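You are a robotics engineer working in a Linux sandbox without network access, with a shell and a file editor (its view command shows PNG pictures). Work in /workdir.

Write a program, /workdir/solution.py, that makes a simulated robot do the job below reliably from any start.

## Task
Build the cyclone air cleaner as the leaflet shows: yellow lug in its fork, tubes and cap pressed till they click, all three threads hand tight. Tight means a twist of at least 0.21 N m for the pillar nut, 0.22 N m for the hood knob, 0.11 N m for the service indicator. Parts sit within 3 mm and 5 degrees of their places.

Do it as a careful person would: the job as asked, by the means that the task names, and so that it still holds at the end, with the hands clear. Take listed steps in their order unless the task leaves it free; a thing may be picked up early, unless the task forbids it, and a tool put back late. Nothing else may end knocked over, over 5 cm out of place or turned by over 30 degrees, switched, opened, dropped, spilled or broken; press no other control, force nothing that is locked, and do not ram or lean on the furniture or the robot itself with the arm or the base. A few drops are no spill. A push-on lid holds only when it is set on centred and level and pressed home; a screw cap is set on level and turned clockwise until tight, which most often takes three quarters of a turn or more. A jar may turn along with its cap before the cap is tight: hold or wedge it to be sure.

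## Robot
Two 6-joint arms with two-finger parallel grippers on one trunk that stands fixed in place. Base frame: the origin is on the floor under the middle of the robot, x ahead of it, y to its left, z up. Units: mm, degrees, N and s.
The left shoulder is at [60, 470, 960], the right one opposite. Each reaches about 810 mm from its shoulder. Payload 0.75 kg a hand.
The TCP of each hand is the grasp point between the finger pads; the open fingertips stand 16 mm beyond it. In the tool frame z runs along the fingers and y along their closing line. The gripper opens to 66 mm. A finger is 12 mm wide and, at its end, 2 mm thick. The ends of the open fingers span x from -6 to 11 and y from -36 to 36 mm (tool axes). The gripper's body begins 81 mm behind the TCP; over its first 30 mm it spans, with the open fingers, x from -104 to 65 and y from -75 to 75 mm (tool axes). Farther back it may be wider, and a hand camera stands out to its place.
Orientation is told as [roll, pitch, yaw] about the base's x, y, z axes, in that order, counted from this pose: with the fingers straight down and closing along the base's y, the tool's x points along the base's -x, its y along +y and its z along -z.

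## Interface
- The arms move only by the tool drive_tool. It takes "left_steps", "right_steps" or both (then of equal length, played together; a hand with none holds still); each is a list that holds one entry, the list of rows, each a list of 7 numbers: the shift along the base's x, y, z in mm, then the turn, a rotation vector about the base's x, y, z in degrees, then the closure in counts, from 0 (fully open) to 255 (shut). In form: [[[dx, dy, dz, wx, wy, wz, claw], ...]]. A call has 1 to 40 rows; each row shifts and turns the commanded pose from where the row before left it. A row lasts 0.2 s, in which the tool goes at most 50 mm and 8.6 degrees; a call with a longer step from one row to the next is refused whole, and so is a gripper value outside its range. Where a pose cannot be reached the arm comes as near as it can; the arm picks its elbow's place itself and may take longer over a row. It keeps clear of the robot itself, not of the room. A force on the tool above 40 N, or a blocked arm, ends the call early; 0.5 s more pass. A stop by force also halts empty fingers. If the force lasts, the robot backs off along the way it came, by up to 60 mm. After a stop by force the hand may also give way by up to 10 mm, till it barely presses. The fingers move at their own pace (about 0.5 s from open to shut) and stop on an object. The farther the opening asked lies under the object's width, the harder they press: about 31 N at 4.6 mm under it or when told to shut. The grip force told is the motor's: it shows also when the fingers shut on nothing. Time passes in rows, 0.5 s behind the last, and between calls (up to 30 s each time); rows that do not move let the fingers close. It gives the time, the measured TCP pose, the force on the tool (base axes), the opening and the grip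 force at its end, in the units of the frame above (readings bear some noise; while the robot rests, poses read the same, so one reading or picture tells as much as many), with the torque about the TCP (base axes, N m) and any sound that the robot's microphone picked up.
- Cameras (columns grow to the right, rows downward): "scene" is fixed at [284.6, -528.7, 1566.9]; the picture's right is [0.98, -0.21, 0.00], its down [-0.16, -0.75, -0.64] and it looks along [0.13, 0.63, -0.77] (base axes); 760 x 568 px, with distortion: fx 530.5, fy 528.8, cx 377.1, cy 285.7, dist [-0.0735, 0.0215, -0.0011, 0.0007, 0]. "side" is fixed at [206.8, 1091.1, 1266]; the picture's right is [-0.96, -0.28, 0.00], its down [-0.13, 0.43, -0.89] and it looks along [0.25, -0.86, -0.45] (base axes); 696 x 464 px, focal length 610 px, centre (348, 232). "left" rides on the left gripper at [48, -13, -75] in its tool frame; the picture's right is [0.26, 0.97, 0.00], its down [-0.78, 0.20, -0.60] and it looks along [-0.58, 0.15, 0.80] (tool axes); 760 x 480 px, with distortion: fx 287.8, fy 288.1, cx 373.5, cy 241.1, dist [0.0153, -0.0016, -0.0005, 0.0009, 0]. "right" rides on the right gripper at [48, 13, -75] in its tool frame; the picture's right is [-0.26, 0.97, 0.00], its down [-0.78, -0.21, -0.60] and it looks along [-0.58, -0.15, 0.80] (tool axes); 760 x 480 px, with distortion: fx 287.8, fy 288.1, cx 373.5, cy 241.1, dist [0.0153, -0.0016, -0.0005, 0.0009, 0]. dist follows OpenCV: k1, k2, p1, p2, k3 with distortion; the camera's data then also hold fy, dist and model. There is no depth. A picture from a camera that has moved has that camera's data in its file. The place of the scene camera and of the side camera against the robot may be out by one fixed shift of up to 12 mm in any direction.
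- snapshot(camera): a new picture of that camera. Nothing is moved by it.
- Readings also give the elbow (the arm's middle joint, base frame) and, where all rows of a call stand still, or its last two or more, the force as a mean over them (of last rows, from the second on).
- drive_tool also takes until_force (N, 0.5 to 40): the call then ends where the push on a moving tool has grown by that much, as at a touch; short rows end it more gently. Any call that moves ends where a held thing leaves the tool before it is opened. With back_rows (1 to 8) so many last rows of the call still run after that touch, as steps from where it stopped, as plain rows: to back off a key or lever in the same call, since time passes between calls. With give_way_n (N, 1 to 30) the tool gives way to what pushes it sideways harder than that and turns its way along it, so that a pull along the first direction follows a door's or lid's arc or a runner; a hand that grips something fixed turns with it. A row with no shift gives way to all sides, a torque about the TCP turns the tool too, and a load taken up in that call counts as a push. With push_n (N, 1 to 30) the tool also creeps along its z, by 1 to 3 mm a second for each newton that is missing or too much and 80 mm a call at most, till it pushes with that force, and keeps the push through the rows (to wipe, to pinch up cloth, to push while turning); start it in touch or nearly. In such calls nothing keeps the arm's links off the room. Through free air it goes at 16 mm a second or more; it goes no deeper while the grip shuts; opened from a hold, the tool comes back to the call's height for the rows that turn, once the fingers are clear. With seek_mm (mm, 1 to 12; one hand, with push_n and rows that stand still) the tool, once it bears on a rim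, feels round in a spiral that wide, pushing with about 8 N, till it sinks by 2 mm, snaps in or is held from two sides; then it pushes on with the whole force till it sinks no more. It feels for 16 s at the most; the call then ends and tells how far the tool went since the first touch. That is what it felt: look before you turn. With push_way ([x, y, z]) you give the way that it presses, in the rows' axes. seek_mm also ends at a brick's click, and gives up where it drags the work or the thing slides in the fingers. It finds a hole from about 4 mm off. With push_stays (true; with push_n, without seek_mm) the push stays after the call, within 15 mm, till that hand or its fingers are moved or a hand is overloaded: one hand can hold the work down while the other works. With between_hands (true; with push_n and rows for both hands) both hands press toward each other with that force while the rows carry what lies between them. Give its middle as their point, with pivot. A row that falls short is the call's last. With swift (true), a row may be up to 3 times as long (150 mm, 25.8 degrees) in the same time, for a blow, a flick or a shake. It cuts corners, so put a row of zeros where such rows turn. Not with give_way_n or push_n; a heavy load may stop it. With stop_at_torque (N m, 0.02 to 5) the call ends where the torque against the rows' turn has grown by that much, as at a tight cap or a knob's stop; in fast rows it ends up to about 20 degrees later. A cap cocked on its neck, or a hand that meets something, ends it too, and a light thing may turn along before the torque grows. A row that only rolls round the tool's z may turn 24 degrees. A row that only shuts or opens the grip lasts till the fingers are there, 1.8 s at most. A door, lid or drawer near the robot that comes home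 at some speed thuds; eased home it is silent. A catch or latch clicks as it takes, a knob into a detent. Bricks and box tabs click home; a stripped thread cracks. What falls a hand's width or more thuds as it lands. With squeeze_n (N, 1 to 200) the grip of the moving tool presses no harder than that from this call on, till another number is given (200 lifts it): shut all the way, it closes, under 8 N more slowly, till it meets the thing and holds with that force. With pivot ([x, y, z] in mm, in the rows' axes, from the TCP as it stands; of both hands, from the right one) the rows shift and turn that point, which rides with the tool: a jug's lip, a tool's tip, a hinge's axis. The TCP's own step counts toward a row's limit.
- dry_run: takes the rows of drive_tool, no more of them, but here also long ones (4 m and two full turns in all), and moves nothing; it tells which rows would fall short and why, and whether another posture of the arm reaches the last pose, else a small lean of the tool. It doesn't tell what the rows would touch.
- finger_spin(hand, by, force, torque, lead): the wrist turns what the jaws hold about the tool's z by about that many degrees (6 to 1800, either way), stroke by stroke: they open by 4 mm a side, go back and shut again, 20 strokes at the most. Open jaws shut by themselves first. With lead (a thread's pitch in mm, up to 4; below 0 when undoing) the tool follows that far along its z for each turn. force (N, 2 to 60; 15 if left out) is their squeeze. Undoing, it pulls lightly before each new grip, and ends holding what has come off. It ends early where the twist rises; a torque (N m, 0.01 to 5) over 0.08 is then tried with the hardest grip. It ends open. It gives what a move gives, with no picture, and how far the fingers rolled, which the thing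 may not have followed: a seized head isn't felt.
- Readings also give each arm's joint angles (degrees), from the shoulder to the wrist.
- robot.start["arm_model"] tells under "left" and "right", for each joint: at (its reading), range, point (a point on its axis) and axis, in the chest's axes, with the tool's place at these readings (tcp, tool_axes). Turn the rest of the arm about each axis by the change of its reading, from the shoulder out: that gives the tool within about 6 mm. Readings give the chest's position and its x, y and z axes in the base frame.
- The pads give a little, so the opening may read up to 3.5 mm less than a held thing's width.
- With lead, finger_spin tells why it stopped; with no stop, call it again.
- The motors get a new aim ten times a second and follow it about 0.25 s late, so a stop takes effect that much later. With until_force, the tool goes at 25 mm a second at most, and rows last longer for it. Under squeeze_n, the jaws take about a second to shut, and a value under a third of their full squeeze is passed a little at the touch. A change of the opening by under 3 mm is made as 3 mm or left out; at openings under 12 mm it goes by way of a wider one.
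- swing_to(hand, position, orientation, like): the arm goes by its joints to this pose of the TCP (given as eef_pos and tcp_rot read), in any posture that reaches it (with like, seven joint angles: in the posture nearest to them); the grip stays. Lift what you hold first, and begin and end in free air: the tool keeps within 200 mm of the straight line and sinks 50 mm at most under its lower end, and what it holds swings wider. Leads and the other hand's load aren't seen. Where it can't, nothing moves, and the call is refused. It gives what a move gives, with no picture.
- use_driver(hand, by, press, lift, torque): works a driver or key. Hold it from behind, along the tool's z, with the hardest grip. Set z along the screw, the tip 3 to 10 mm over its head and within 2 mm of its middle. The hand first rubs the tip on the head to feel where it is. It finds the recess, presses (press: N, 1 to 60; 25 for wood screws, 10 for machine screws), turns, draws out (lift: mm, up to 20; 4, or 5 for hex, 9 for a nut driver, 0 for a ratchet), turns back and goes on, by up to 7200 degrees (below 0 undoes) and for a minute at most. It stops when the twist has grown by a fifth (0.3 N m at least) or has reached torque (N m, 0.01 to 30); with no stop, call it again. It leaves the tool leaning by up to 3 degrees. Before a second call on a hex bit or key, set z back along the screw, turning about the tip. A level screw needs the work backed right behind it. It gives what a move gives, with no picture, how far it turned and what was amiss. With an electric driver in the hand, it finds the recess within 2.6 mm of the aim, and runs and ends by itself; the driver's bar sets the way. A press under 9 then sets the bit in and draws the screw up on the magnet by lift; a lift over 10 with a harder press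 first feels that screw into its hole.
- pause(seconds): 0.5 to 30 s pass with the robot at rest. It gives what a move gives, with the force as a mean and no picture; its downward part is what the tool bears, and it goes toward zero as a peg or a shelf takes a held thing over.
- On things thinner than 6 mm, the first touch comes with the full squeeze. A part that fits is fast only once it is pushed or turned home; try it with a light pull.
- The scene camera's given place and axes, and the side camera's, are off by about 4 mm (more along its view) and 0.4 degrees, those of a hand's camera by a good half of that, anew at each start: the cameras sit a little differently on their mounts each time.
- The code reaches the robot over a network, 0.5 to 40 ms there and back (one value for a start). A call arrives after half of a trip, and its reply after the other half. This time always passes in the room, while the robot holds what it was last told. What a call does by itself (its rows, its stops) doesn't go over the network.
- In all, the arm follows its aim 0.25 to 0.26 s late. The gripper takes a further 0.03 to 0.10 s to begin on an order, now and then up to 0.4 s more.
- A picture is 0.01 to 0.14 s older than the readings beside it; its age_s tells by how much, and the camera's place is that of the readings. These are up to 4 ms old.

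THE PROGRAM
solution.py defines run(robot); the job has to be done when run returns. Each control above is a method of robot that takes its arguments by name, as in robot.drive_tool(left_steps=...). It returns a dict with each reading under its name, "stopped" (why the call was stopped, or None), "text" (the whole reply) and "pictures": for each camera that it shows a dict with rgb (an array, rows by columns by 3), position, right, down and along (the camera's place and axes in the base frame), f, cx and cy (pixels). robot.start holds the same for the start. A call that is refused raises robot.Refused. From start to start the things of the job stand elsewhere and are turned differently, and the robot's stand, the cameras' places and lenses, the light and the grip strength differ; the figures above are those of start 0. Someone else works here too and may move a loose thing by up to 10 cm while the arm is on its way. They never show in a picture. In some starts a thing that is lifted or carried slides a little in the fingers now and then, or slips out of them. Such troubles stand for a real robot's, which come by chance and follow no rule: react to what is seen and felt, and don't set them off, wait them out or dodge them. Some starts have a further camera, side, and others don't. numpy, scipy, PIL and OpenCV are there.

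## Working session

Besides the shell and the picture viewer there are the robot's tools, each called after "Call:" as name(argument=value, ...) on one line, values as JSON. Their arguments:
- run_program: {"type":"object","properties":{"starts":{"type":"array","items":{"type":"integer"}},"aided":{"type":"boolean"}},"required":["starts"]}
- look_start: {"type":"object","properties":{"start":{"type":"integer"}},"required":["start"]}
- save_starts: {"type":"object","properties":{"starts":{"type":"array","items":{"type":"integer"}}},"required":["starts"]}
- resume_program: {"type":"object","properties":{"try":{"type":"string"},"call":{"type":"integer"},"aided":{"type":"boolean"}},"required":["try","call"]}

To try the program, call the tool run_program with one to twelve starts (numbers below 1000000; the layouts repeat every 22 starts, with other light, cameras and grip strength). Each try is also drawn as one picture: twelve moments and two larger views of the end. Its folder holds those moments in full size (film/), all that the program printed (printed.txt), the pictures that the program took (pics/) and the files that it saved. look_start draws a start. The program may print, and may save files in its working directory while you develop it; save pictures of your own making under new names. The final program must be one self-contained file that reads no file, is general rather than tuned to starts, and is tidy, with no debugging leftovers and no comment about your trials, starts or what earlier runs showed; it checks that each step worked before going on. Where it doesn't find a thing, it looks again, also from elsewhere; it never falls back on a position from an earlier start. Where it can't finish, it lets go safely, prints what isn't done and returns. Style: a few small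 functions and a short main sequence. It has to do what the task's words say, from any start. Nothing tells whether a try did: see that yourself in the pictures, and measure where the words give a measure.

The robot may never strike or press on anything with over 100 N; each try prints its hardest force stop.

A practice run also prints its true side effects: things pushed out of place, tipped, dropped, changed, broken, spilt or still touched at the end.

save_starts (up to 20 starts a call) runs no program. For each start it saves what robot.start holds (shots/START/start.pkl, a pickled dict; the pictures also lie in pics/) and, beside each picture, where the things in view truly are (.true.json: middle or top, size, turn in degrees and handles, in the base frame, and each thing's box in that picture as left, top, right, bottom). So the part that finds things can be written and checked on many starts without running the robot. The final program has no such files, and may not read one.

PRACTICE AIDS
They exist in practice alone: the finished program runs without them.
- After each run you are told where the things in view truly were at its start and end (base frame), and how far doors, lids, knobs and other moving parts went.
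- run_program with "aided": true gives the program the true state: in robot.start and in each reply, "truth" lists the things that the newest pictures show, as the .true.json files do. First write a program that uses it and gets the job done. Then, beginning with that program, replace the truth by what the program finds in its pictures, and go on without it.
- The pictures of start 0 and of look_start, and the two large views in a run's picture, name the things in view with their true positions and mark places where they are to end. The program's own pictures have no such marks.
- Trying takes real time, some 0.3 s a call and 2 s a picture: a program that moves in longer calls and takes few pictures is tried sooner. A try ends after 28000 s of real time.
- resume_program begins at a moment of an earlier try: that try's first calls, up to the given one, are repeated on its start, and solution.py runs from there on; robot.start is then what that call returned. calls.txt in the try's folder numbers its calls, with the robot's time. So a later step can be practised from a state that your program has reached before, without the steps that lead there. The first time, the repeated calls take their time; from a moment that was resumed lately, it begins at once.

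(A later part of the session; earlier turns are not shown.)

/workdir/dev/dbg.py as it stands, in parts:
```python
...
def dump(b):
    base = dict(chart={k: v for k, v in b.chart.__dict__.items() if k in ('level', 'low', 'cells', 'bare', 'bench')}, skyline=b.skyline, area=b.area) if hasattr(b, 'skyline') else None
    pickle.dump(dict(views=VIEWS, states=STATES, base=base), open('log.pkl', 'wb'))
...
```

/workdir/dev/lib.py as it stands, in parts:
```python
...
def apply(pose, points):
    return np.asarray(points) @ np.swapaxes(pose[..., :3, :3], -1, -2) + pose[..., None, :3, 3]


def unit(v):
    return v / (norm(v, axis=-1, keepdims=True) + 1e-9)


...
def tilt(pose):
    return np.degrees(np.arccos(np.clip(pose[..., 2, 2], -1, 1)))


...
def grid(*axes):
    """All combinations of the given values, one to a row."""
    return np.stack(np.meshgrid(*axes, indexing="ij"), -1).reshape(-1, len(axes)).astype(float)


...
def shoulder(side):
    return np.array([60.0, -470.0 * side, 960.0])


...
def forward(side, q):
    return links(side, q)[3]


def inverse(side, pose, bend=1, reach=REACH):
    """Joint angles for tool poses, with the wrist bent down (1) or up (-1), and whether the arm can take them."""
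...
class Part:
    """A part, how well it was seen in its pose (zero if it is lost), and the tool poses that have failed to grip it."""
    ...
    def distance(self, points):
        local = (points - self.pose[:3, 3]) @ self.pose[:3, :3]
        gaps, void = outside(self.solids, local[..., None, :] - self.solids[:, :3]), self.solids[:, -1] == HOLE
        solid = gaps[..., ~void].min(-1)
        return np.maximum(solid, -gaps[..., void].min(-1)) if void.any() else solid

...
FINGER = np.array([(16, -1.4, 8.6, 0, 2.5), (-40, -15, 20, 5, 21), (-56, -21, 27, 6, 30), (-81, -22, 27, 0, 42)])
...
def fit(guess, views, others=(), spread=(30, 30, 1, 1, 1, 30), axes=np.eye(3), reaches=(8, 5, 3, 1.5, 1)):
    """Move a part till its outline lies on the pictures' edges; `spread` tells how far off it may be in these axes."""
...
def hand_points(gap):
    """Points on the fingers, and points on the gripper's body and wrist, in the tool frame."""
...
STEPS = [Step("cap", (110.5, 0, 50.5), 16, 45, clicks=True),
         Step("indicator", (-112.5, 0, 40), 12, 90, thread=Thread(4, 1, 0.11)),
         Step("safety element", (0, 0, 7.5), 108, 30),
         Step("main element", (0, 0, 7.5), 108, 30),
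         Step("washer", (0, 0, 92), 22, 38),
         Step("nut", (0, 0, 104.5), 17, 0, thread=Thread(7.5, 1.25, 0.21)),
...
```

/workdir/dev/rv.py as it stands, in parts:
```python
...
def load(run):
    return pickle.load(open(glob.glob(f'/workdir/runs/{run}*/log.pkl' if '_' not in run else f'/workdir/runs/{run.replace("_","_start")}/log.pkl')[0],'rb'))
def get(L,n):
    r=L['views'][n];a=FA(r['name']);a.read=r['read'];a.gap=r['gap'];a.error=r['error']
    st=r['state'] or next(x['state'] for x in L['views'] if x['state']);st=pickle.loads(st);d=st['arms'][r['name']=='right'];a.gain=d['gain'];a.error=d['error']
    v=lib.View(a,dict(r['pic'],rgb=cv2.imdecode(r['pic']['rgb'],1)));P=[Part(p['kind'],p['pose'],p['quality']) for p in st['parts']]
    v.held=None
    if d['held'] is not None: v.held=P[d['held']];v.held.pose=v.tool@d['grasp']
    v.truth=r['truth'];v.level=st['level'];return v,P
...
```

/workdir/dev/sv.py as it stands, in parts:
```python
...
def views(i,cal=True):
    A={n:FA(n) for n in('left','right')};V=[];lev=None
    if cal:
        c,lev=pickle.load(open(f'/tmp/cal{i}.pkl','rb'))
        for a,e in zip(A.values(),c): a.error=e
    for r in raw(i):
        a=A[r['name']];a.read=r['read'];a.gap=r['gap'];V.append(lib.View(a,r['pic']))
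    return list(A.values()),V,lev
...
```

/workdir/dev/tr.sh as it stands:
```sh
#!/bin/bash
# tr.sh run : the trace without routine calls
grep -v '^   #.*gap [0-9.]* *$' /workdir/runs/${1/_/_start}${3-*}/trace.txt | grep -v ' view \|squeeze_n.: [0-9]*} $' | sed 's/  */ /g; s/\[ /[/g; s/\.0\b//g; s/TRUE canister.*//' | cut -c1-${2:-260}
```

```bash
cd /workdir/dev; cat t_tube.py | head -40; ./tr.sh 045_6 170 | sed -n '/STEP tube/,/STEP hood/p' | grep 'lowered\|follow\|in hand\|STEP\|FETCH' | cut -c1-130 | head -60
```

```text
from rv import *
import re
def rel(T,c):
    h=next(t for t in T if t['name']=='cyclone head');nut=[t for t in T if t['name']=='pillar nut']
    R=lib.turn('z',h['yaw'])[:2,:2];o=np.array(h['centre'][:2])+R@[0,5]
    H=o+lib.TUBE_HOLES@R.T;d=np.array(c[:2])-H;return d[norm(d,axis=1).argmin()]
if __name__=='__main__':
  run=sys.argv[1];L=load(run);tr=open('/workdir/runs/%s/trace.txt'%run.replace('_','_start')).read().split('\n')
  k=0;low=None;cnt=0
  for l in tr:
    if l.startswith('=== STEP'): k+='tube' in l
    if k!=int(sys.argv[2]): continue
    if 'lowered' in l: low=re.sub(r'\s+',' ',l)
    if low and ' view ' in l and cnt<int(sys.argv[3]):
        n=int(l.split()[-1]);T=L['views'][n]['truth'];t=max((t for t in T if t['name']=='swirl tube'),key=lambda t:t['centre'][2])
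        print(n,low.replace('lowered',''),'| true off',rel(T,t['centre']),'z',t['centre'][2]-877,'tilt',t['tilt']);low=None;cnt+=1
=== STEP tube 755 cpu 181
FETCH tube [531.5 623.8 753.1] tilt 90 yaw -160.1 q 0.52 cost 2.5 lean 45
in hand q 0.45 0.46 [-0.3 0.4 -0.5 0. 0.2 0. ] [0. 0.3 -1.1 0. 0.2 0. ] tube [499.4 186. 931.3] tilt 1 yaw 53.3 q 0.45 TRUE tube [
 follow head q 0.57 [-0.3 -0.1 -0.2]
 lowered [0.9 -0.1 0.4 0.5 -0.6 -0.4] wanted -6 [-3.9 0.4 8.9] 24.1
 follow canister q 0.44 [0.3 0.7 -0.3]
=== STEP tube 796 cpu 183
FETCH tube [270.2 61.8 755.1] tilt 90 yaw 74 q 0.41 cost 8 lean 75
in hand q 0.42 0.40 [-1.5 0.2 -0.1 -0. 0.4 -0.1] [-1.4 0.2 -0.3 -0. 0.2 -0.1] tube [532.3 218.3 929.5] tilt 1.2 yaw -117.5 q 0.42 
 follow head q 0.33 [-1.4 -0.2 1.1]
 lowered [0.6 -0.6 0.2 -0.7 0.1 0.1] wanted -6 [-4. 4.3 8.9] 24.1
 follow canister q 0.50 [-0.5 -0.2 -0.1]
=== STEP tube 836 cpu 185
FETCH tube [374.7 83.8 755.2] tilt 89.4 yaw 17.8 q 0.49 cost 5.1 lean 90
in hand q 0.59 0.60 [-0.3 0.2 -0.2 0. -0. 0.1] [-0.2 0.2 -0.3 -0. -0. 0.1] tube [522. 263.1 930.8] tilt 1.2 yaw -107.7 q 0.59 TRUE
 follow head q 0.30 [-0.5 -0.3 1.3]
 lowered [0.6 0.4 1. -0.6 -0. -0.1] wanted -6 [-5.9 1.7 9. ] 24
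 follow canister q 0.41 [0.4 -1. 0.3]
=== STEP tube 874 cpu 186
FETCH tube [359.1 200.6 755.1] tilt 89.9 yaw -1.8 q 0.51 cost inf lean 0
in hand q 0.50 0.51 [0.1 0.8 -0.1 0.2 -0.4 0.4] [0.1 0.8 -0.1 0.3 -0.5 0.5] tube [571.9 515.8 799.1] tilt 89.9 yaw 1.9 q 0.50 TRUE
FETCH tube [569.4 515.7 754. ] tilt 89.8 yaw -96.1 q 0.51 cost 2.9 lean 45
in hand q 0.42 0.44 [-0.1 0.3 -0.2 0. 0.3 0. ] [0.3 0.3 -0.7 0. 0.6 0. ] tube [477.3 275.1 929. ] tilt 0.9 yaw -87.8 q 0.42 TRUE t
 follow head q 0.58 [-0.9 1.1 0.5]
 lowered [1.3 -0.8 0.3 -0.7 -0.2 0.3] wanted -6 [-1.2 2.8 10.7] 24
 follow canister q 0.48 [1.2 -0.2 -0.5]
=== STEP tube 931 cpu 191
FETCH tube [278.1 -17.5 755.5] tilt 91.1 yaw 90.2 q 0.38 cost inf lean 0
in hand q 0.68 0.72 [0.3 -0.2 -0.1 0.1 0. -0.4] [0.4 -0.3 -0.1 0.3 0. -0.6] tube [379.7 540.4 794.6] tilt 89.3 yaw 13.5 q 0.68 TRU
FETCH tube [375.8 540. 754.7] tilt 89.9 yaw -66 q 0.38 cost 2.5 lean 52
in hand q 0.42 0.46 [-0.2 0.1 0.1 -0. -0.6 0. ] [0.3 -0.2 -1.2 0.1 1.4 -0.2] tube [445.3 244.9 929.2] tilt 1.1 yaw 52.9 q 0.42 TRU
 follow head q 0.49 [0.8 -0.1 0.7]
 lowered [0.3 -0.3 12.3 0. -0.2 -0. ] wanted 10 [-1.7 -0.4 7.2] 24.1
in hand q 0.44 0.44 [-0. 0.1 0.1 -0. -0.4 0. ] [0.5 -0.1 -1.2 0.1 2.2 -0.1] tube [444.3 245. 898.6] tilt 0.8 yaw 53.8 q 0.44 TRUE 
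 lowered [0.5 -0.1 12.3 0.2 -0.5 -0.2] wanted 6 [-4.6 -0.5 11.1] 24.1
in hand q 0.42 0.43 [-0. 0. 0.1 -0. -0.2 0. ] [0.5 -0.2 -1.3 0.1 2.6 -0.1] tube [444.8 244.4 898.8] tilt 0.8 yaw 55.8 q 0.42 TRUE 
 lowered [1. -1.1 13. 0.2 -0.3 -0.3] wanted 10 [-2.6 0.2 6.7] 24.1
in hand q 0.45 0.45 [-0. -0. 0. -0. -0.1 0. ] [-0. -0. 0. -0. -0.1 0. ] tube [446.8 243.8 898.3] tilt 0.6 yaw 50.8 q 0.45 TRUE tub
 lowered [0.2 -0.5 10.9 0.2 0. -0.3] wanted 7 [-2.9 -0.1 8.4] 24.1
in hand q 0.40 0.40 [0. 0. -0. -0. -0.1 0. ] [0. 0. -0.1 -0. -0.2 0.1] tube [443. 244.4 897.5] tilt 0.4 yaw 58.5 q 0.40 TRUE tube 
 lowered [0.5 0. 12.4 0.3 -0.2 -0.1] wanted 9 [-4.6 2.5 7. ] 24.1
in hand q 0.46 0.47 [-0. 0. -0. -0. 0. 0.] [0.5 -0.2 -1.4 0.1 2.9 -0.2] tube [445.6 245.4 897.7] tilt 0.5 yaw 48.4 q 0.46 TRUE tub
 lowered [-0.1 0.7 11.5 0.7 -0.1 -0.6] wanted 6 [-6.2 1.4 15. ] 24.1
in hand q 0.42 0.39 [-0. 0. 0. -0. -0. 0.] [0.5 -0.2 -1.3 0.1 2.8 -0.1] tube [444.6 243.3 897.5] tilt 0.8 yaw 52.9 q 0.42 TRUE tub
 lowered [1.1 -0.4 12.8 0.3 -0.4 -0.3] wanted 9 [-0.4 -1.2 8.4] 24.1
in hand q 0.41 0.32 [0. 0. -0. -0. 0. 0.] [0.5 -0.2 -1.4 0.1 2.7 -0.1] tube [447.5 245.9 897.6] tilt 0.7 yaw 55.8 q 0.41 TRUE tube
 lowered [0.8 0.6 11.4 0.2 -0.1 -0.3] wanted 7 [-4. 2.3 10.7] 24.1
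in hand q 0.45 0.44 [-0. -0. 0. -0. 0.1 0. ] [0.5 -0.2 -1.4 0.1 2.9 -0.2] tube [443.8 242. 898. ] tilt 0.3 yaw 50.7 q 0.45 TRUE tu
 lowered [0.9 -1. 1.7 0.4 -0.2 -0.6] wanted -3 [-3.2 -1.5 10.3] 24.1
 follow canister q 0.48 [-1.2 -0.5 -1. ]
=== STEP tube 1040 cpu 198
FETCH tube [615.5 -182.7 755.1] tilt 90 yaw 75 q 0.52 cost inf lean 0
in hand q 0.45 0.45 [0. -0.2 -0.1 -0. 0.3 -0. ] [0.2 -0.2 -0.1 0. 0.6 0. ] tube [353.4 112. 803.3] tilt 90.7 yaw 40.3 q 0.45 TRUE 
FETCH tube [351.2 108.3 757.2] tilt 90.3 yaw 86.4 q 0.52 cost 2.9 lean 60
in hand q 0.34 0.35 [-0.2 0.1 -0.2 0. 0.1 -0. ] [-0.1 0.1 -0.3 0. 0.5 -0. ] tube [453.5 198.6 928.6] tilt 1 yaw 52.1 q 0.34 TRUE t
 follow head q 0.49 [0.6 0.8 -0. ]
 lowered [0.7 -0.3 12.4 0.4 -0.4 -0.4] wanted 6 [-4.6 0.7 10. ] 24
in hand q 0.32 0.32 [-0.1 0. 0. 0. -0.1 -0. ] [-0.2 0. 0. 0. -0.5 -0. ] tube [454.7 200.1 898.1] tilt 0.8 yaw 52.1 q 0.32 TRUE tub
 lowered [-0.3 -1.2 10.8 0.4 -0.4 -0.4] wanted 2 [-6.6 2. 12.4] 24
in hand q 0.33 0.33 [0.1 0. -0. 0. 0. -0. ] [0.1 0. -0.1 0. -0.1 -0. ] tube [453.3 199.2 896.5] tilt 0.7 yaw 54.7 q 0.33 TRUE tube
```

```bash
cd /workdir/dev; export OMP_NUM_THREADS=1 OPENBLAS_NUM_THREADS=1; cat > t_ins0.py <<'E'
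from rv import *
import re
out=[]
vec=lambda s:np.array(s.split(),float)
for f in sorted(glob.glob('/workdir/runs/04[45]_*')+sum([glob.glob('/workdir/runs/%s_*'%a) for a in sys.argv[1:]],[])):
    run=f.split('/')[-1].replace('start','');L=load(run);tr=open(f+'/trace.txt').read().split('\n')
    step=-1;views=[];k=None
    for l in tr:
        if l.startswith('=== STEP'): step+=1
        if not 7<=step<13: continue
        if l.startswith('FETCH'): views=[];n=0
        if ' view ' in l: last=int(l.split()[-1])
        if l.startswith('in hand'): views.append(last)
        m=re.match(r' +#(\d+) .* p \[(.*?)\]',l)
        if m: call,p=int(m[1]),vec(m[2])
        if 'lowered' in l: pl=p;n+=1
        if 'pressed' in l and 'snap' in l and views and call in L['states']:
            st=pickle.loads(L['states'][call]);a=st['arms'][0]
            if a['held'] is None: continue
            R=lib.forward(-1,a['read']);R[:3,3]=pl;q=lib.inverse(-1,R)[0];T=lib.forward(-1,q+a['error'][:6])
            Ls=dict(views=[L['views'][i] for i in views[:3]])
            out.append(dict(run=run,step=step,T=T,L=Ls,n=n,grasp=a['grasp'],ids=views[:3]));views=[]
pickle.dump(out,open('/tmp/ins.pkl','wb'));print(len(out))
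E
python t_ins0.py
cat > t_ins.py <<'E'
from rv import *
from numpy.linalg import inv
D=pickle.load(open('/tmp/ins.pkl','rb'));E={}
def hand(v,P):
    p=v.held;O=[o for o in P if o is not p]
    firm,slid=(lib.fit(p,[v],O,s,v.tool[:3,:3],r) for s,r in (((0.7,0.2,0.3,0.2,0.5,0.2),(3,2,1,1)),((4,0.3,3,0.3,8,0.3),(8,5,3,2,1,1))))
    return slid if slid.quality>firm.quality+0.04 else firm
for d in D:
    v,P=get(d['L'],0);h=next(p for p in P if p.kind=='head');at=lib.STEPS[d['step']].at;O=[o for o in P if o is not h]
    def err(head,tube): 
        tip=apply(d['T']@inv(v.tool)@tube.pose,(0,0,6))[0];e=(apply(head.pose,at)[0]-tip)[:2]
        u=lib.unit((tube.middle-v.eye)[:2]);w=lib.unit((tip-lib.shoulder(-1))[:2]);return np.array([e@u,np.cross(np.r_[u,0],np.r_[e,0])[2],e@w,np.cross(np.r_[w,0],np.r_[e,0])[2]])
    t0=Part('tube',v.held.pose);t=hand(v,P);v.held.pose=t.pose
    a=lib.fit(h,[v],O,(20,20,.3,.01,.01,10));b=lib.fit(h,[v],O,(20,20,5,.01,.01,10));c=lib.fit(h,[v],O,(3,3,2,.5,.5,2),reaches=(3,2,1,1))
    R={'none':err(h,t0),'hand':err(h,t),'cur':err(a if a.quality>.42 else h,t),'always':err(a,t),'zfree':err(b,t),'tight':err(c,t)}
    for k in R: E.setdefault(k,[]).append(R[k])
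    print(d['run'],d['step'],d['ids'][0],'n',d['n'],'lean %.0f'%lib.tilt(d['grasp']@lib.DOWN),'q %.2f %.2f'%(a.quality,b.quality),R['cur'],R['zfree'][:2],'dz %.1f'%(b.middle-h.middle)[2])
for k,e in E.items(): e=np.array(e);print(k,e.mean(0),np.round(e.std(0),2).tolist(),'>1.5: %.2f'%(norm(e[:,:2],axis=1)>1.5).mean())
E
python t_ins.py | sed 's/  */ /g'
```

```text
89
044_0 7 105 n 1 lean 53 q 0.50 0.50 [ 1.8 -1.23 -1.07 -1.9 ] [ 1.56 -1.28] dz 0.3
044_0 8 109 n 4 lean 38 q 0.55 0.55 [ 0.47 -0.05 -0.05 -0.47] [ 0.47 -0.06] dz 0.0
044_0 9 116 n 1 lean 59 q 0.49 0.48 [-0.46 0.74 -0.79 -0.36] [-0.47 0.75] dz 0.0
044_0 10 120 n 1 lean 75 q 0.35 0.35 [ 0.23 0.93 -0.88 0.39] [-0.3 -0.83] dz 0.4
044_0 11 126 n 1 lean 37 q 0.64 0.64 [-0.45 -0.12 -0.04 -0.46] [-0.44 -0.09] dz -0.2
044_0 12 132 n 1 lean 37 q 0.54 0.54 [-1.59 -1.53 -1.56 1.57] [-1.58 -1.52] dz 0.1
044_3 7 135 n 1 lean 51 q 0.62 0.62 [-0.31 0.53 -0.61 -0.06] [-0.29 0.53] dz -0.0
044_3 8 139 n 1 lean 60 q 0.48 0.48 [ 0.08 -0.49 -0.49 0.01] [ 0.09 -0.53] dz 0.3
044_3 9 143 n 1 lean 52 q 0.46 0.47 [ 0.68 -0.76 -0.86 -0.56] [ 0.62 -0.74] dz 0.3
044_3 10 147 n 1 lean 74 q 0.32 0.36 [ 1.35 -0.86 -0.92 -1.31] [-1.12 -1.1 ] dz 1.4
044_3 11 151 n 1 lean 74 q 0.38 0.47 [ 0.14 0.23 -0.13 0.23] [-1.59 -0.5 ] dz 2.9
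044_3 12 157 n 1 lean 60 q 0.39 0.45 [ 0.47 1. -0.65 0.89] [-0.74 0.81] dz 1.2
044_4 7 82 n 1 lean 52 q 0.61 0.62 [ 0.08 -0.12 -0.12 -0.07] [ 0.18 -0.07] dz -0.3
044_4 8 86 n 2 lean 19 q 0.52 0.53 [-0.4 0.55 -0.68 0.01] [-0.36 0.43] dz -0.6
044_4 9 91 n 1 lean 90 q 0.36 0.37 [ 1.07 1.32 -1.04 1.34] [1.43 0.39] dz -1.2
044_4 10 97 n 1 lean 35 q 0.52 0.52 [-3.03 -3.34 0.01 4.51] [-2.99 -3.36] dz -0.3
044_4 11 103 n 1 lean 45 q 0.58 0.60 [ 0.78 -0.76 -1.07 -0.2 ] [ 0.9 -0.81] dz -0.5
044_4 12 109 n 1 lean 52 q 0.57 0.57 [ 0.1 -0.26 -0.27 0.05] [ 0.11 -0.25] dz -0.0
044_5 7 100 n 1 lean 60 q 0.55 0.58 [-0.79 0.68 -0.8 -0.67] [-0.41 0.76] dz -0.7
044_5 8 104 n 1 lean 75 q 0.31 0.33 [-0.24 -0.41 -0.44 0.18] [-2.48 0.55] dz 0.6
044_5 9 108 n 4 lean 73 q 0.35 0.36 [ 1.48 0.78 0.71 -1.51] [-0.02 -1.51] dz -0.4
044_5 10 115 n 1 lean 52 q 0.56 0.56 [ 0.96 -0.8 -0.96 -0.8 ] [ 1.17 -0.7 ] dz -0.4
044_5 11 119 n 1 lean 92 q 0.18 0.18 [0.63 0.2 0.07 0.66] [-2.36 1.24] dz -0.6
044_5 12 125 n 5 lean 36 q 0.57 0.62 [ 0.01 1.01 -0.48 0.89] [0.17 1.24] dz -1.0
044_8 7 80 n 1 lean 74 q 0.50 0.50 [ 0.55 0.54 -0.4 0.66] [0.45 0.54] dz 0.3
044_8 8 84 n 1 lean 60 q 0.34 0.41 [ 0.02 -1.98 -1.96 -0.29] [-2.79 -1.73] dz 0.8
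044_8 9 88 n 1 lean 60 q 0.42 0.44 [-0. -0.2 -0.19 0.04] [ 0.62 -0.17] dz -0.6
044_8 10 94 n 1 lean 60 q 0.43 0.44 [ 1.45 -0.98 -0.77 -1.57] [ 1.42 -0.98] dz 0.1
044_8 11 100 n 2 lean 60 q 0.39 0.39 [ 0.37 0.47 -0.41 0.44] [-0.15 0.57] dz 0.2
044_8 12 107 n 1 lean 60 q 0.38 0.43 [ 0.19 0.72 -0.7 0.27] [0.39 0.89] dz 0.7
045_10 7 96 n 1 lean 52 q 0.62 0.62 [ 0.64 0.11 -0.37 0.53] [0.62 0.12] dz 0.1
045_10 8 100 n 1 lean 75 q 0.51 0.53 [ 0.26 0.31 -0.24 0.33] [0.41 0.32] dz -0.4
045_10 9 106 n 1 lean 45 q 0.45 0.46 [-0.23 -0.3 -0.1 0.37] [-0.05 -0.41] dz -0.5
045_10 10 112 n 2 lean 42 q 0.47 0.48 [ 0.37 0.08 -0.22 -0.31] [0.46 0.16] dz -0.4
045_10 11 119 n 1 lean 60 q 0.43 0.43 [ 0.77 -1.05 -1.13 -0.63] [ 0.88 -1.12] dz -0.5
045_11 7 125 n 1 lean 2 q 0.55 0.55 [-0.21 -0.17 -0.27 -0.01] [-0.24 -0.26] dz 0.3
045_11 9 133 n 1 lean 59 q 0.43 0.44 [ 0.27 -1.39 -1.4 -0.2 ] [ 0.35 -1.43] dz -0.5
045_11 10 139 n 1 lean 44 q 0.55 0.56 [ 0.45 -0.65 -0.77 -0.17] [ 0.55 -0.63] dz -0.2
045_11 11 145 n 2 lean 48 q 0.48 0.48 [-1.21 0.26 -1.16 -0.44] [-1.37 0.29] dz 0.5
045_11 12 152 n 4 lean 45 q 0.50 0.50 [-11.89 -5.77 -8.43 -10.17] [-11.94 -5.76] dz 0.2
045_12 7 76 n 1 lean 44 q 0.51 0.51 [ 0.89 0.71 -0.08 -1.14] [0.9 0.73] dz -0.1
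045_12 8 80 n 1 lean 75 q 0.37 0.41 [-0.46 0.84 -0.93 -0.21] [-1.98 -0.64] dz 1.9
045_12 9 84 n 4 lean 74 q 0.47 0.48 [ 0.81 -1.05 0.92 0.96] [2.04 0.62] dz -0.3
045_12 10 106 n 1 lean 38 q 0.56 0.57 [ 1.66 0.68 -1.14 1.38] [1.7 0.66] dz -0.2
045_12 11 112 n 1 lean 44 q 0.55 0.55 [ 0.43 -1.05 -1.13 0.08] [ 0.44 -1.05] dz -0.1
045_12 12 118 n 2 lean 42 q 0.58 0.60 [ 1.1 -2.68 -2.86 0.44] [ 0.92 -0.46] dz 0.2
045_13 7 88 n 1 lean 59 q 0.49 0.49 [-0.18 -0.24 -0.16 0.26] [-0.26 -0.27] dz 0.2
045_13 8 92 n 4 lean 59 q 0.53 0.53 [ 0.02 -0.63 0.63 -0.07] [-0.09 -0.65] dz -0.1
045_13 9 99 n 1 lean 52 q 0.53 0.54 [ 0.39 1.2 -1.14 0.54] [0.62 1.32] dz -0.3
045_13 10 122 n 1 lean 1 q 0.51 0.52 [-1.99 0.23 -2. -0.12] [-1.98 0.24] dz -0.1
045_13 11 128 n 1 lean 50 q 0.43 0.43 [-0.25 -0.84 -0.78 0.4 ] [-0.22 -0.83] dz -0.2
045_13 12 134 n 1 lean 52 q 0.52 0.51 [ 0.07 -0.59 -0.56 0.19] [ 0.06 -0.58] dz 0.1
045_14 7 98 n 1 lean 75 q 0.53 0.54 [-0.04 0.9 -0.86 0.29] [0.12 0.91] dz -0.4
045_14 8 104 n 1 lean 45 q 0.59 0.59 [ 0.46 -1.21 -1.28 0.19] [ 0.53 -1.22] dz -0.4
045_14 9 110 n 2 lean 51 q 0.46 0.47 [ 0.75 -1.07 -1.3 -0.18] [ 0.93 -0.98] dz -0.5
045_14 10 117 n 1 lean 75 q 0.38 0.40 [ 0.54 -0.47 -0.46 -0.55] [ 1.56 -1.15] dz -0.3
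045_14 11 123 n 2 lean 52 q 0.40 0.41 [ 0.33 0.78 -0.46 0.71] [-0.22 0.04] dz 0.2
045_14 12 130 n 1 lean 75 q 0.39 0.40 [ 1.57 0.72 -0.44 1.67] [-0.06 0.04] dz -0.5
045_17 7 84 n 1 lean 79 q 0.44 0.52 [ 0.66 -0.05 -0.07 0.66] [2.06 1.13] dz -1.7
045_17 8 90 n 1 lean 44 q 0.51 0.55 [-0.14 -0.89 -0.55 0.71] [ 0. -1.07] dz -0.8
045_17 9 96 n 5 lean 75 q 0.33 0.36 [ 2.52 -1.1 -1.35 -2.39] [-1.59 -1.84] dz 1.2
045_17 10 106 n 1 lean 52 q 0.58 0.60 [ 0.03 0.28 0.26 -0.1 ] [0.28 0.38] dz -0.6
045_17 11 112 n 2 lean 49 q 0.44 0.44 [-0.57 0.02 -0.39 -0.41] [-0.56 0.05] dz -0.2
045_17 12 119 n 2 lean 43 q 0.50 0.49 [-0.55 1.55 -1.54 0.58] [-0.53 1.55] dz 0.0
045_19 7 78 n 1 lean 51 q 0.47 0.47 [ 2.21 -0.75 -0.49 -2.28] [ 1.88 -0.72] dz 0.6
045_19 8 82 n 2 lean 89 q 0.35 0.43 [ 0.73 -0.9 -0.77 -0.87] [ 2.2 -1.6] dz -2.0
045_19 9 89 n 1 lean 45 q 0.51 0.52 [ 0.44 0.06 0.2 -0.4 ] [ 0.39 -0.01] dz 0.4
045_19 10 95 n 1 lean 52 q 0.48 0.46 [ 0.78 0.29 -0.26 0.79] [0.56 0.41] dz 0.6
045_19 11 101 n 1 lean 44 q 0.59 0.58 [-0.16 -0.45 0.43 -0.21] [-0.18 -0.26] dz -0.1
045_2 7 83 n 1 lean 60 q 0.50 0.50 [ 0.4 -0.2 0.2 0.41] [ 0.52 -0.29] dz -0.4
045_2 8 87 n 1 lean 60 q 0.58 0.59 [0.46 0.02 0.04 0.46] [0.74 0.01] dz -0.5
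045_2 9 91 n 1 lean 75 q 0.49 0.48 [ 0.98 0.87 -0.93 0.93] [0.99 0.87] dz -0.0
045_2 10 97 n 1 lean 45 q 0.54 0.54 [-0.16 -0.81 -0.61 0.56] [-0.11 -0.81] dz -0.1
045_2 11 103 n 5 lean 48 q 0.54 0.56 [-1.38 0.56 1.22 0.85] [-1.25 0.53] dz -0.2
045_2 12 113 n 1 lean 76 q 0.40 0.40 [-0.06 -0.03 -0.05 0.04] [ 0.54 -0.86] dz -0.0
045_6 7 83 n 1 lean 45 q 0.57 0.58 [-0.26 0.42 -0.49 0.01] [-0.2 0.51] dz -0.2
045_6 8 87 n 1 lean 75 q 0.33 0.33 [ 0.74 -0.8 -0.81 -0.74] [ 0.68 -2.04] dz 0.1
045_6 9 91 n 1 lean 90 q 0.30 0.35 [ 1.17 -0.11 -0.17 -1.16] [-1.39 -1.08] dz 2.6
045_6 10 97 n 1 lean 45 q 0.59 0.59 [ 0.4 -1.53 -1.51 -0.47] [ 0.42 -1.52] dz -0.1
045_6 11 103 n 9 lean 51 q 0.49 0.51 [ 0.73 -1.41 1.39 0.77] [ 0.42 -1.15] dz 0.6
045_6 12 117 n 4 lean 60 q 0.50 0.52 [ 1.86 0.05 -0.22 1.85] [ 0.83 -2.15] dz 0.6
045_7 7 95 n 4 lean 51 q 0.53 0.55 [ 0.11 0.95 0.95 -0.15] [-0.31 0.71] dz 1.1
045_7 8 104 n 2 lean 60 q 0.50 0.50 [-0.12 0.03 -0.04 -0.11] [-0.11 -0. ] dz -0.4
045_7 9 111 n 1 lean 60 q 0.58 0.58 [ 0.44 0.64 -0.62 0.47] [0.62 0.67] dz -0.3
045_9 7 95 n 1 lean 60 q 0.50 0.50 [-0.31 0.24 -0.27 -0.28] [-0.34 0.23] dz 0.2
045_9 8 99 n 1 lean 90 q 0.17 0.18 [ 0.57 0.79 -0.72 0.66] [1.46 0.67] dz -0.3
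045_9 9 105 n 1 lean 52 q 0.56 0.54 [ 0.04 0.37 -0.36 0.11] [-0.34 -0.03] dz 0.6
045_9 10 109 n 1 lean 59 q 0.41 0.41 [-0.38 -0.59 -0.45 0.54] [ 0.57 -2.19] dz -0.1
045_9 11 122 n 1 lean 59 q 0.45 0.45 [ 1.29 -0.32 -0.77 -1.08] [ 1.37 -0.3 ] dz -0.2
none [ 0.76 0.23 -0.5 -0.07] [1.3, 0.96, 0.88, 1.49] >1.5: 0.35
hand [ 0.47 0.2 -0.64 -0.1 ] [1.68, 1.14, 1.23, 1.57] >1.5: 0.42
cur [ 0.15 -0.22 -0.61 -0.05] [1.53, 1.05, 1.07, 1.41] >1.5: 0.21
always [ 0.05 -0.42 -0.66 -0.04] [1.53, 1.1, 1.15, 1.4] >1.5: 0.24
zfree [-0.05 -0.33 -0.69 -0.02] [1.65, 1.09, 1.12, 1.52] >1.5: 0.30
tight [ 0.08 -0.34 -0.7 -0.04] [1.57, 1.05, 1.09, 1.42] >1.5: 0.26
```

```bash
cd /workdir/dev; export OMP_NUM_THREADS=1 OPENBLAS_NUM_THREADS=1; cat > t_x.py <<'E'
from rv import *
from numpy.linalg import inv
D=pickle.load(open('/tmp/ins.pkl','rb'));R=[]
def dense(gap):
    F=[]
    for z in np.arange(16,-64,-3):
        low,high,inner,outer=(np.interp(-z,-lib.FINGER[:,0],c) for c in lib.FINGER[:,1:].T);a=np.linspace(inner,outer,3)+gap/2
        F.append(lib.grid(np.linspace(low,high,7),np.r_[a,-a],[z]))
    return np.vstack(F)
for d in D:
    v,P=get(d['L'],0);O=[o for o in P if o is not v.held]
    r=lambda pts:min(o.distance(apply(d['T'],pts)).min() for o in O)
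    g=inv(d['grasp']);lean=np.degrees(np.arctan2(g[2,0],-g[2,2]))
    R.append((r(dense(27)),r(dense(38)),r(lib.hand_points(38)[0]),lean,d['n'],d['step']))
R=np.array(sorted(R));print(R[:32].T.round(0).astype(int));print((R[32:,4]>1).mean(),(R[:32,4]>1).mean())
E
python t_x.py
```

```text
[[  3   3   5   5   5   7   7   7   8   8   9   9   9   9  10  10  10  11  11  11  11  11  12  12  12  12  12  12  12  12  12  12]
 [  3  -1   4   5   5   2   2   7   8   8   4   4   5   4   5   7  10   7  10   9  11  10  11  10   7   8  11   8   9   8  12  10]
 [  5   1   4   7   6   4   4   9   8   8   5   4   6   5   5   7  10   7  10   9  13  10  11  10   7   9  11   8   9   9  12  10]
 [ 37  52 -92  90  89  35  45 -90  42  90  37  75 -38  60 -75  60  60  45  60  44  -2  44  52  52  45  48  59  45  36  75  75  52]
 [  1   1   1   1   2   1   1   1   2   1   1   1   1   1   1   2   1   4   1   1   1   1   1   1   1   2   1   1   5   1   5   1]
 [ 12   9  11   9   8  10   9   8  10   9  11   9  10   8   8   8   9  12  11   8   7  11  10  12   9  11   7  10  12   8   9  10]]
0.2631578947368421 0.21875
```

```bash
cd /workdir/dev; grep -l "'stopped'" /workdir/runs/04[45]*/trace.txt; ./tr.sh 045_11 170 | grep -B9 -A4 stopped | head -70
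```

```text
/workdir/runs/044_start2/trace.txt
/workdir/runs/044_start5/trace.txt
/workdir/runs/045_start10/trace.txt
/workdir/runs/045_start11/trace.txt
/workdir/runs/045_start17/trace.txt
/workdir/runs/045_start7/trace.txt
/workdir/runs/045_start9/trace.txt
 hover q 0.64 [1.5 0.4 -0.5] TRUE tube [326, 134, 752] yaw 102 tilt 90
 gap 24.1 grasp off [0.5 0.7 -1.4 0.2 0. -0.1]
in hand q 0.58 0.58 [-0.1 0.1 0.4 0. -0.1 0. ] [-0.2 0.1 0.5 -0. -0.3 0.1] tube [631.8 528.1 801.1] tilt 90.7 yaw 1.2 q 0.58 TRUE tube [635, 523, 800] yaw 30 tilt 90
 down [0.3 0.7 -0.4 0.2 -0.2 0.2] [-5.2 -1. 1. ]
 follow canister q 0.58 [-0.3 0.2 -0.1]
 follow canister q 0.03 [1.2 -0.5 -3.2]
SEARCH canister [571.7 138.3 796.6] tilt 0.4 yaw -120.2 q 0.58 
PULL cost 2.4 [-112.8 41. ] sway 0 []
 follow canister q 0.55 [-0.6 -0.2 -0.1]
 #162 215s drive l 3 [-4. 3.1 -55.4] p [512. 150.9 845.9] F [1. -0. 0.] Mz 0.02 gap 30.1 {'stopped': 'stopped in row 3 (left hand): the force on the tool passed its limit
 follow canister q 0.02 [0.2 -1.5 -0.4]
SEARCH canister [571.8 138.1 796.6] tilt 0.3 yaw -120.1 q 0.58 
PULL cost 2.4 [-112.8 41. ] sway 0 []
 follow canister q 0.57 [-0.8 -0.1 -0.1]
 #203 267s drive l 3 [-2.7 1.8 -7.5] p [511.3 149.9 846.1] F [-1. -0. 2.] Mz -0.02 gap 26.2 {'stopped': 'stopped in row 3 (left hand): the force on the tool passed its li
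 follow canister q 0.02 [-3.8 -0.9 2.5]
SEARCH canister [575.4 136.5 796.4] tilt 0.3 yaw -119.6 q 0.58 
PULL cost 2.4 [-112.8 41. ] sway 0 []
 follow canister q 0.56 [-0.7 -0.3 -0.1]
 #236 308s drive l 3 [-6.5 6.3 -63. ] p [514.2 148.9 846.1] F [1. -0. 1.] Mz 0 gap 29.4 {'stopped': 'stopped in row 3 (left hand): the force on the tool passed its limit 
 follow canister q 0.54 [-4.7 -0.9 1.7]
=== STEP cap 249 cpu 175
FETCH cap [599.9 -262.1 749.1] tilt 0 yaw -0.1 q 0.63 cost inf lean 0
PARK cap [599.9 -262.1 749.1] tilt 0 yaw -0.1 q 0.63 right cost 5.8 lean 10 skew 0 ends 0 [352. 36. 741.8] tilt 0
--
 hover q 0.48 [0.1 0.9 0. ] TRUE nut [378, 455, 751] yaw 137 tilt 97
 gap 29 grasp off [-0.6 0.1 -1.5 -0.1 0.2 0.2]
#709 swing_to REFUSED it found no way there; nothing moved
refused [-20.2 23.9 118. 51.5 80.4 -148.5] [-15.3 26.5 103.3 18.4 83.5 18. ]
in hand q 0.18 0.21 [0.5 0.1 0.6 -0.1 0.5 -0.1] [-0.7 0.1 2.1 -0. -0.7 -0. ] nut [364.7 491.7 834.3] tilt 0.4 yaw -160.2 q 0.18 TRUE nut [365, 486, 833] yaw 27 tilt 3
 down [-1.6 -0.9 0.2 -0.1 0.2 -0.1] [-4.3 -0.5 6. ]
FETCH nut [362.6 491.3 795.5] tilt 0.3 yaw -160.1 q 0.43 cost 0.7 lean 0
 hover q 0.47 [-0.5 0.1 -0.5] TRUE nut [365, 488, 793] yaw 27 tilt 0
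 gap 29 grasp off [0.7 0.3 -1.1 0. 0.2 -0.1]
 #729 879s swing l p [487.6 351.6 889.9] F [3. 1. -1.] Mz 0.03 gap 0 {'stopped': 'stopped (left hand): the held thing left the tool; the commanded pose is now the measure
TROUBLE the nut slipped out of the fingers
SEARCH nut [452.2 341.5 752.3] tilt 97 yaw 99 q 0.36 TRUE nut [454, 338, 752] yaw 3 tilt 95
FETCH nut [452.2 341.5 752.3] tilt 97 yaw 99 q 0.36 cost inf lean 0
PARK nut [452.2 341.5 752.3] tilt 97 yaw 99 q 0.36 left cost 15.9 lean 90 skew 0 ends 0 [349.4 410. 756.3] tilt 97
```

```bash
cd /workdir/dev; sed 's/  */ /g' /workdir/runs/045_start11/trace.txt | grep -B9 -A14 '#162 ' | cut -c1-130; for r in 044_2 044_5 045_10 045_17 045_9; do ./tr.sh $r 230 | grep -B2 "stopped" | grep -B2 'passed its'| cut -c1-200; done
```

```text
 #155 view 35
SEARCH canister [571.7 138.3 796.6] tilt 0.4 yaw -120.2 q 0.58 TRUE canister [569.0, 135.0, 794.0] yaw -120.0 tilt 0
PULL cost 2.4 [-112.8 41. ] sway 0 []
 #156 210s swing l p [506. 152.1 885.9] F [-5. 2. -0.] Mz -0.04 gap 66.1 
 #158 view 36
 follow canister q 0.55 [-0.6 -0.2 -0.1]
 #159 212s drive l 1 [0. 0. 0.] p [506.4 152.3 885.6] F [-4. 3. -0.] Mz -0.02 gap 25.9 
 #160 213s drive l 3 [ -1.8 0.9 -51.2] p [507.1 152.3 844.9] F [-0. 1. 15.] Mz -0.01 gap 26.9 
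 #161 214s drive l 3 [ 3.9 -2.7 31.2] p [505.9 153. 847.9] F [ 1. -0. -2.] Mz 0.02 gap 25.9 
 #162 215s drive l 3 [ -4. 3.1 -55.4] p [512. 150.9 845.9] F [ 1. -0. 0.] Mz 0.02 gap 30.1 {'stopped': 'stopped in row 3 (left han
 #163 216s swing l p [511. 151.4 846.9] F [-3. 2. -0.] Mz -0.02 gap 29.7 
 #164 217s drive l 1 [0. 0. 0.] p [512.1 151.2 846.8] F [ 1. -0. -0.] Mz 0.01 gap 0.0 
 #165 223s drive l 26 [-117.8 41.1 -23.9] p [394.2 194. 823.2] F [ 2. -3. -2.] Mz -0.04 gap 0.0 
 #166 223s swing l p [394. 194. 823.3] F [-0. -0. 1.] Mz -0.04 gap 0.0 
 #167 224s drive l 1 [0. 0. 0.] p [394.1 194. 823.3] F [ 0. 0. -0.] Mz 0.0 gap 25.9 
 #168 226s drive l 4 [-0.1 -1.2 57.1] p [392.8 194.2 872.7] F [-0. 1. -2.] Mz 0.01 gap 25.9 
 #169 226s drive l 1 [0. 0. 0.] p [393. 194.1 873.3] F [ 1. -1. -2.] Mz -0.03 gap 66.1 
 #170 227s swing l p [391.8 193.9 915.6] F [-0. 0. -1.] Mz 0.01 gap 66.1 
 #171 228s swing l p [453.9 197.1 973.3] F [-3. 2. -1.] Mz 0.02 gap 66.1 
 #173 view 37
 #174 232s swing l p [390.1 114.1 946.1] F [-2. 5. -1.] Mz -0.06 gap 66.1 
 #176 view 38
 follow canister q 0.02 [ 0.2 -1.5 -0.4]
 #177 234s swing l p [426.1 167.6 963.3] F [ 3. -3. -0.] Mz -0.04 gap 66.1 
 follow canister q 0.00 [0. 0. 0.]
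 lowered [1. 0.3 0.2 0.1 0. 0.4] wanted -4 [-4.4 1.9 10.4] 32.5
 #367 440s drive l 1 [0. 0. 0.] p [464.1 286.6 829.6] F [-4. 2. 11.] Mz -0.01 gap 45.4 {'stopped': 'stopped in row 1 (left hand): the force on the tool passed its limit at 40 N (the readings are from 
```

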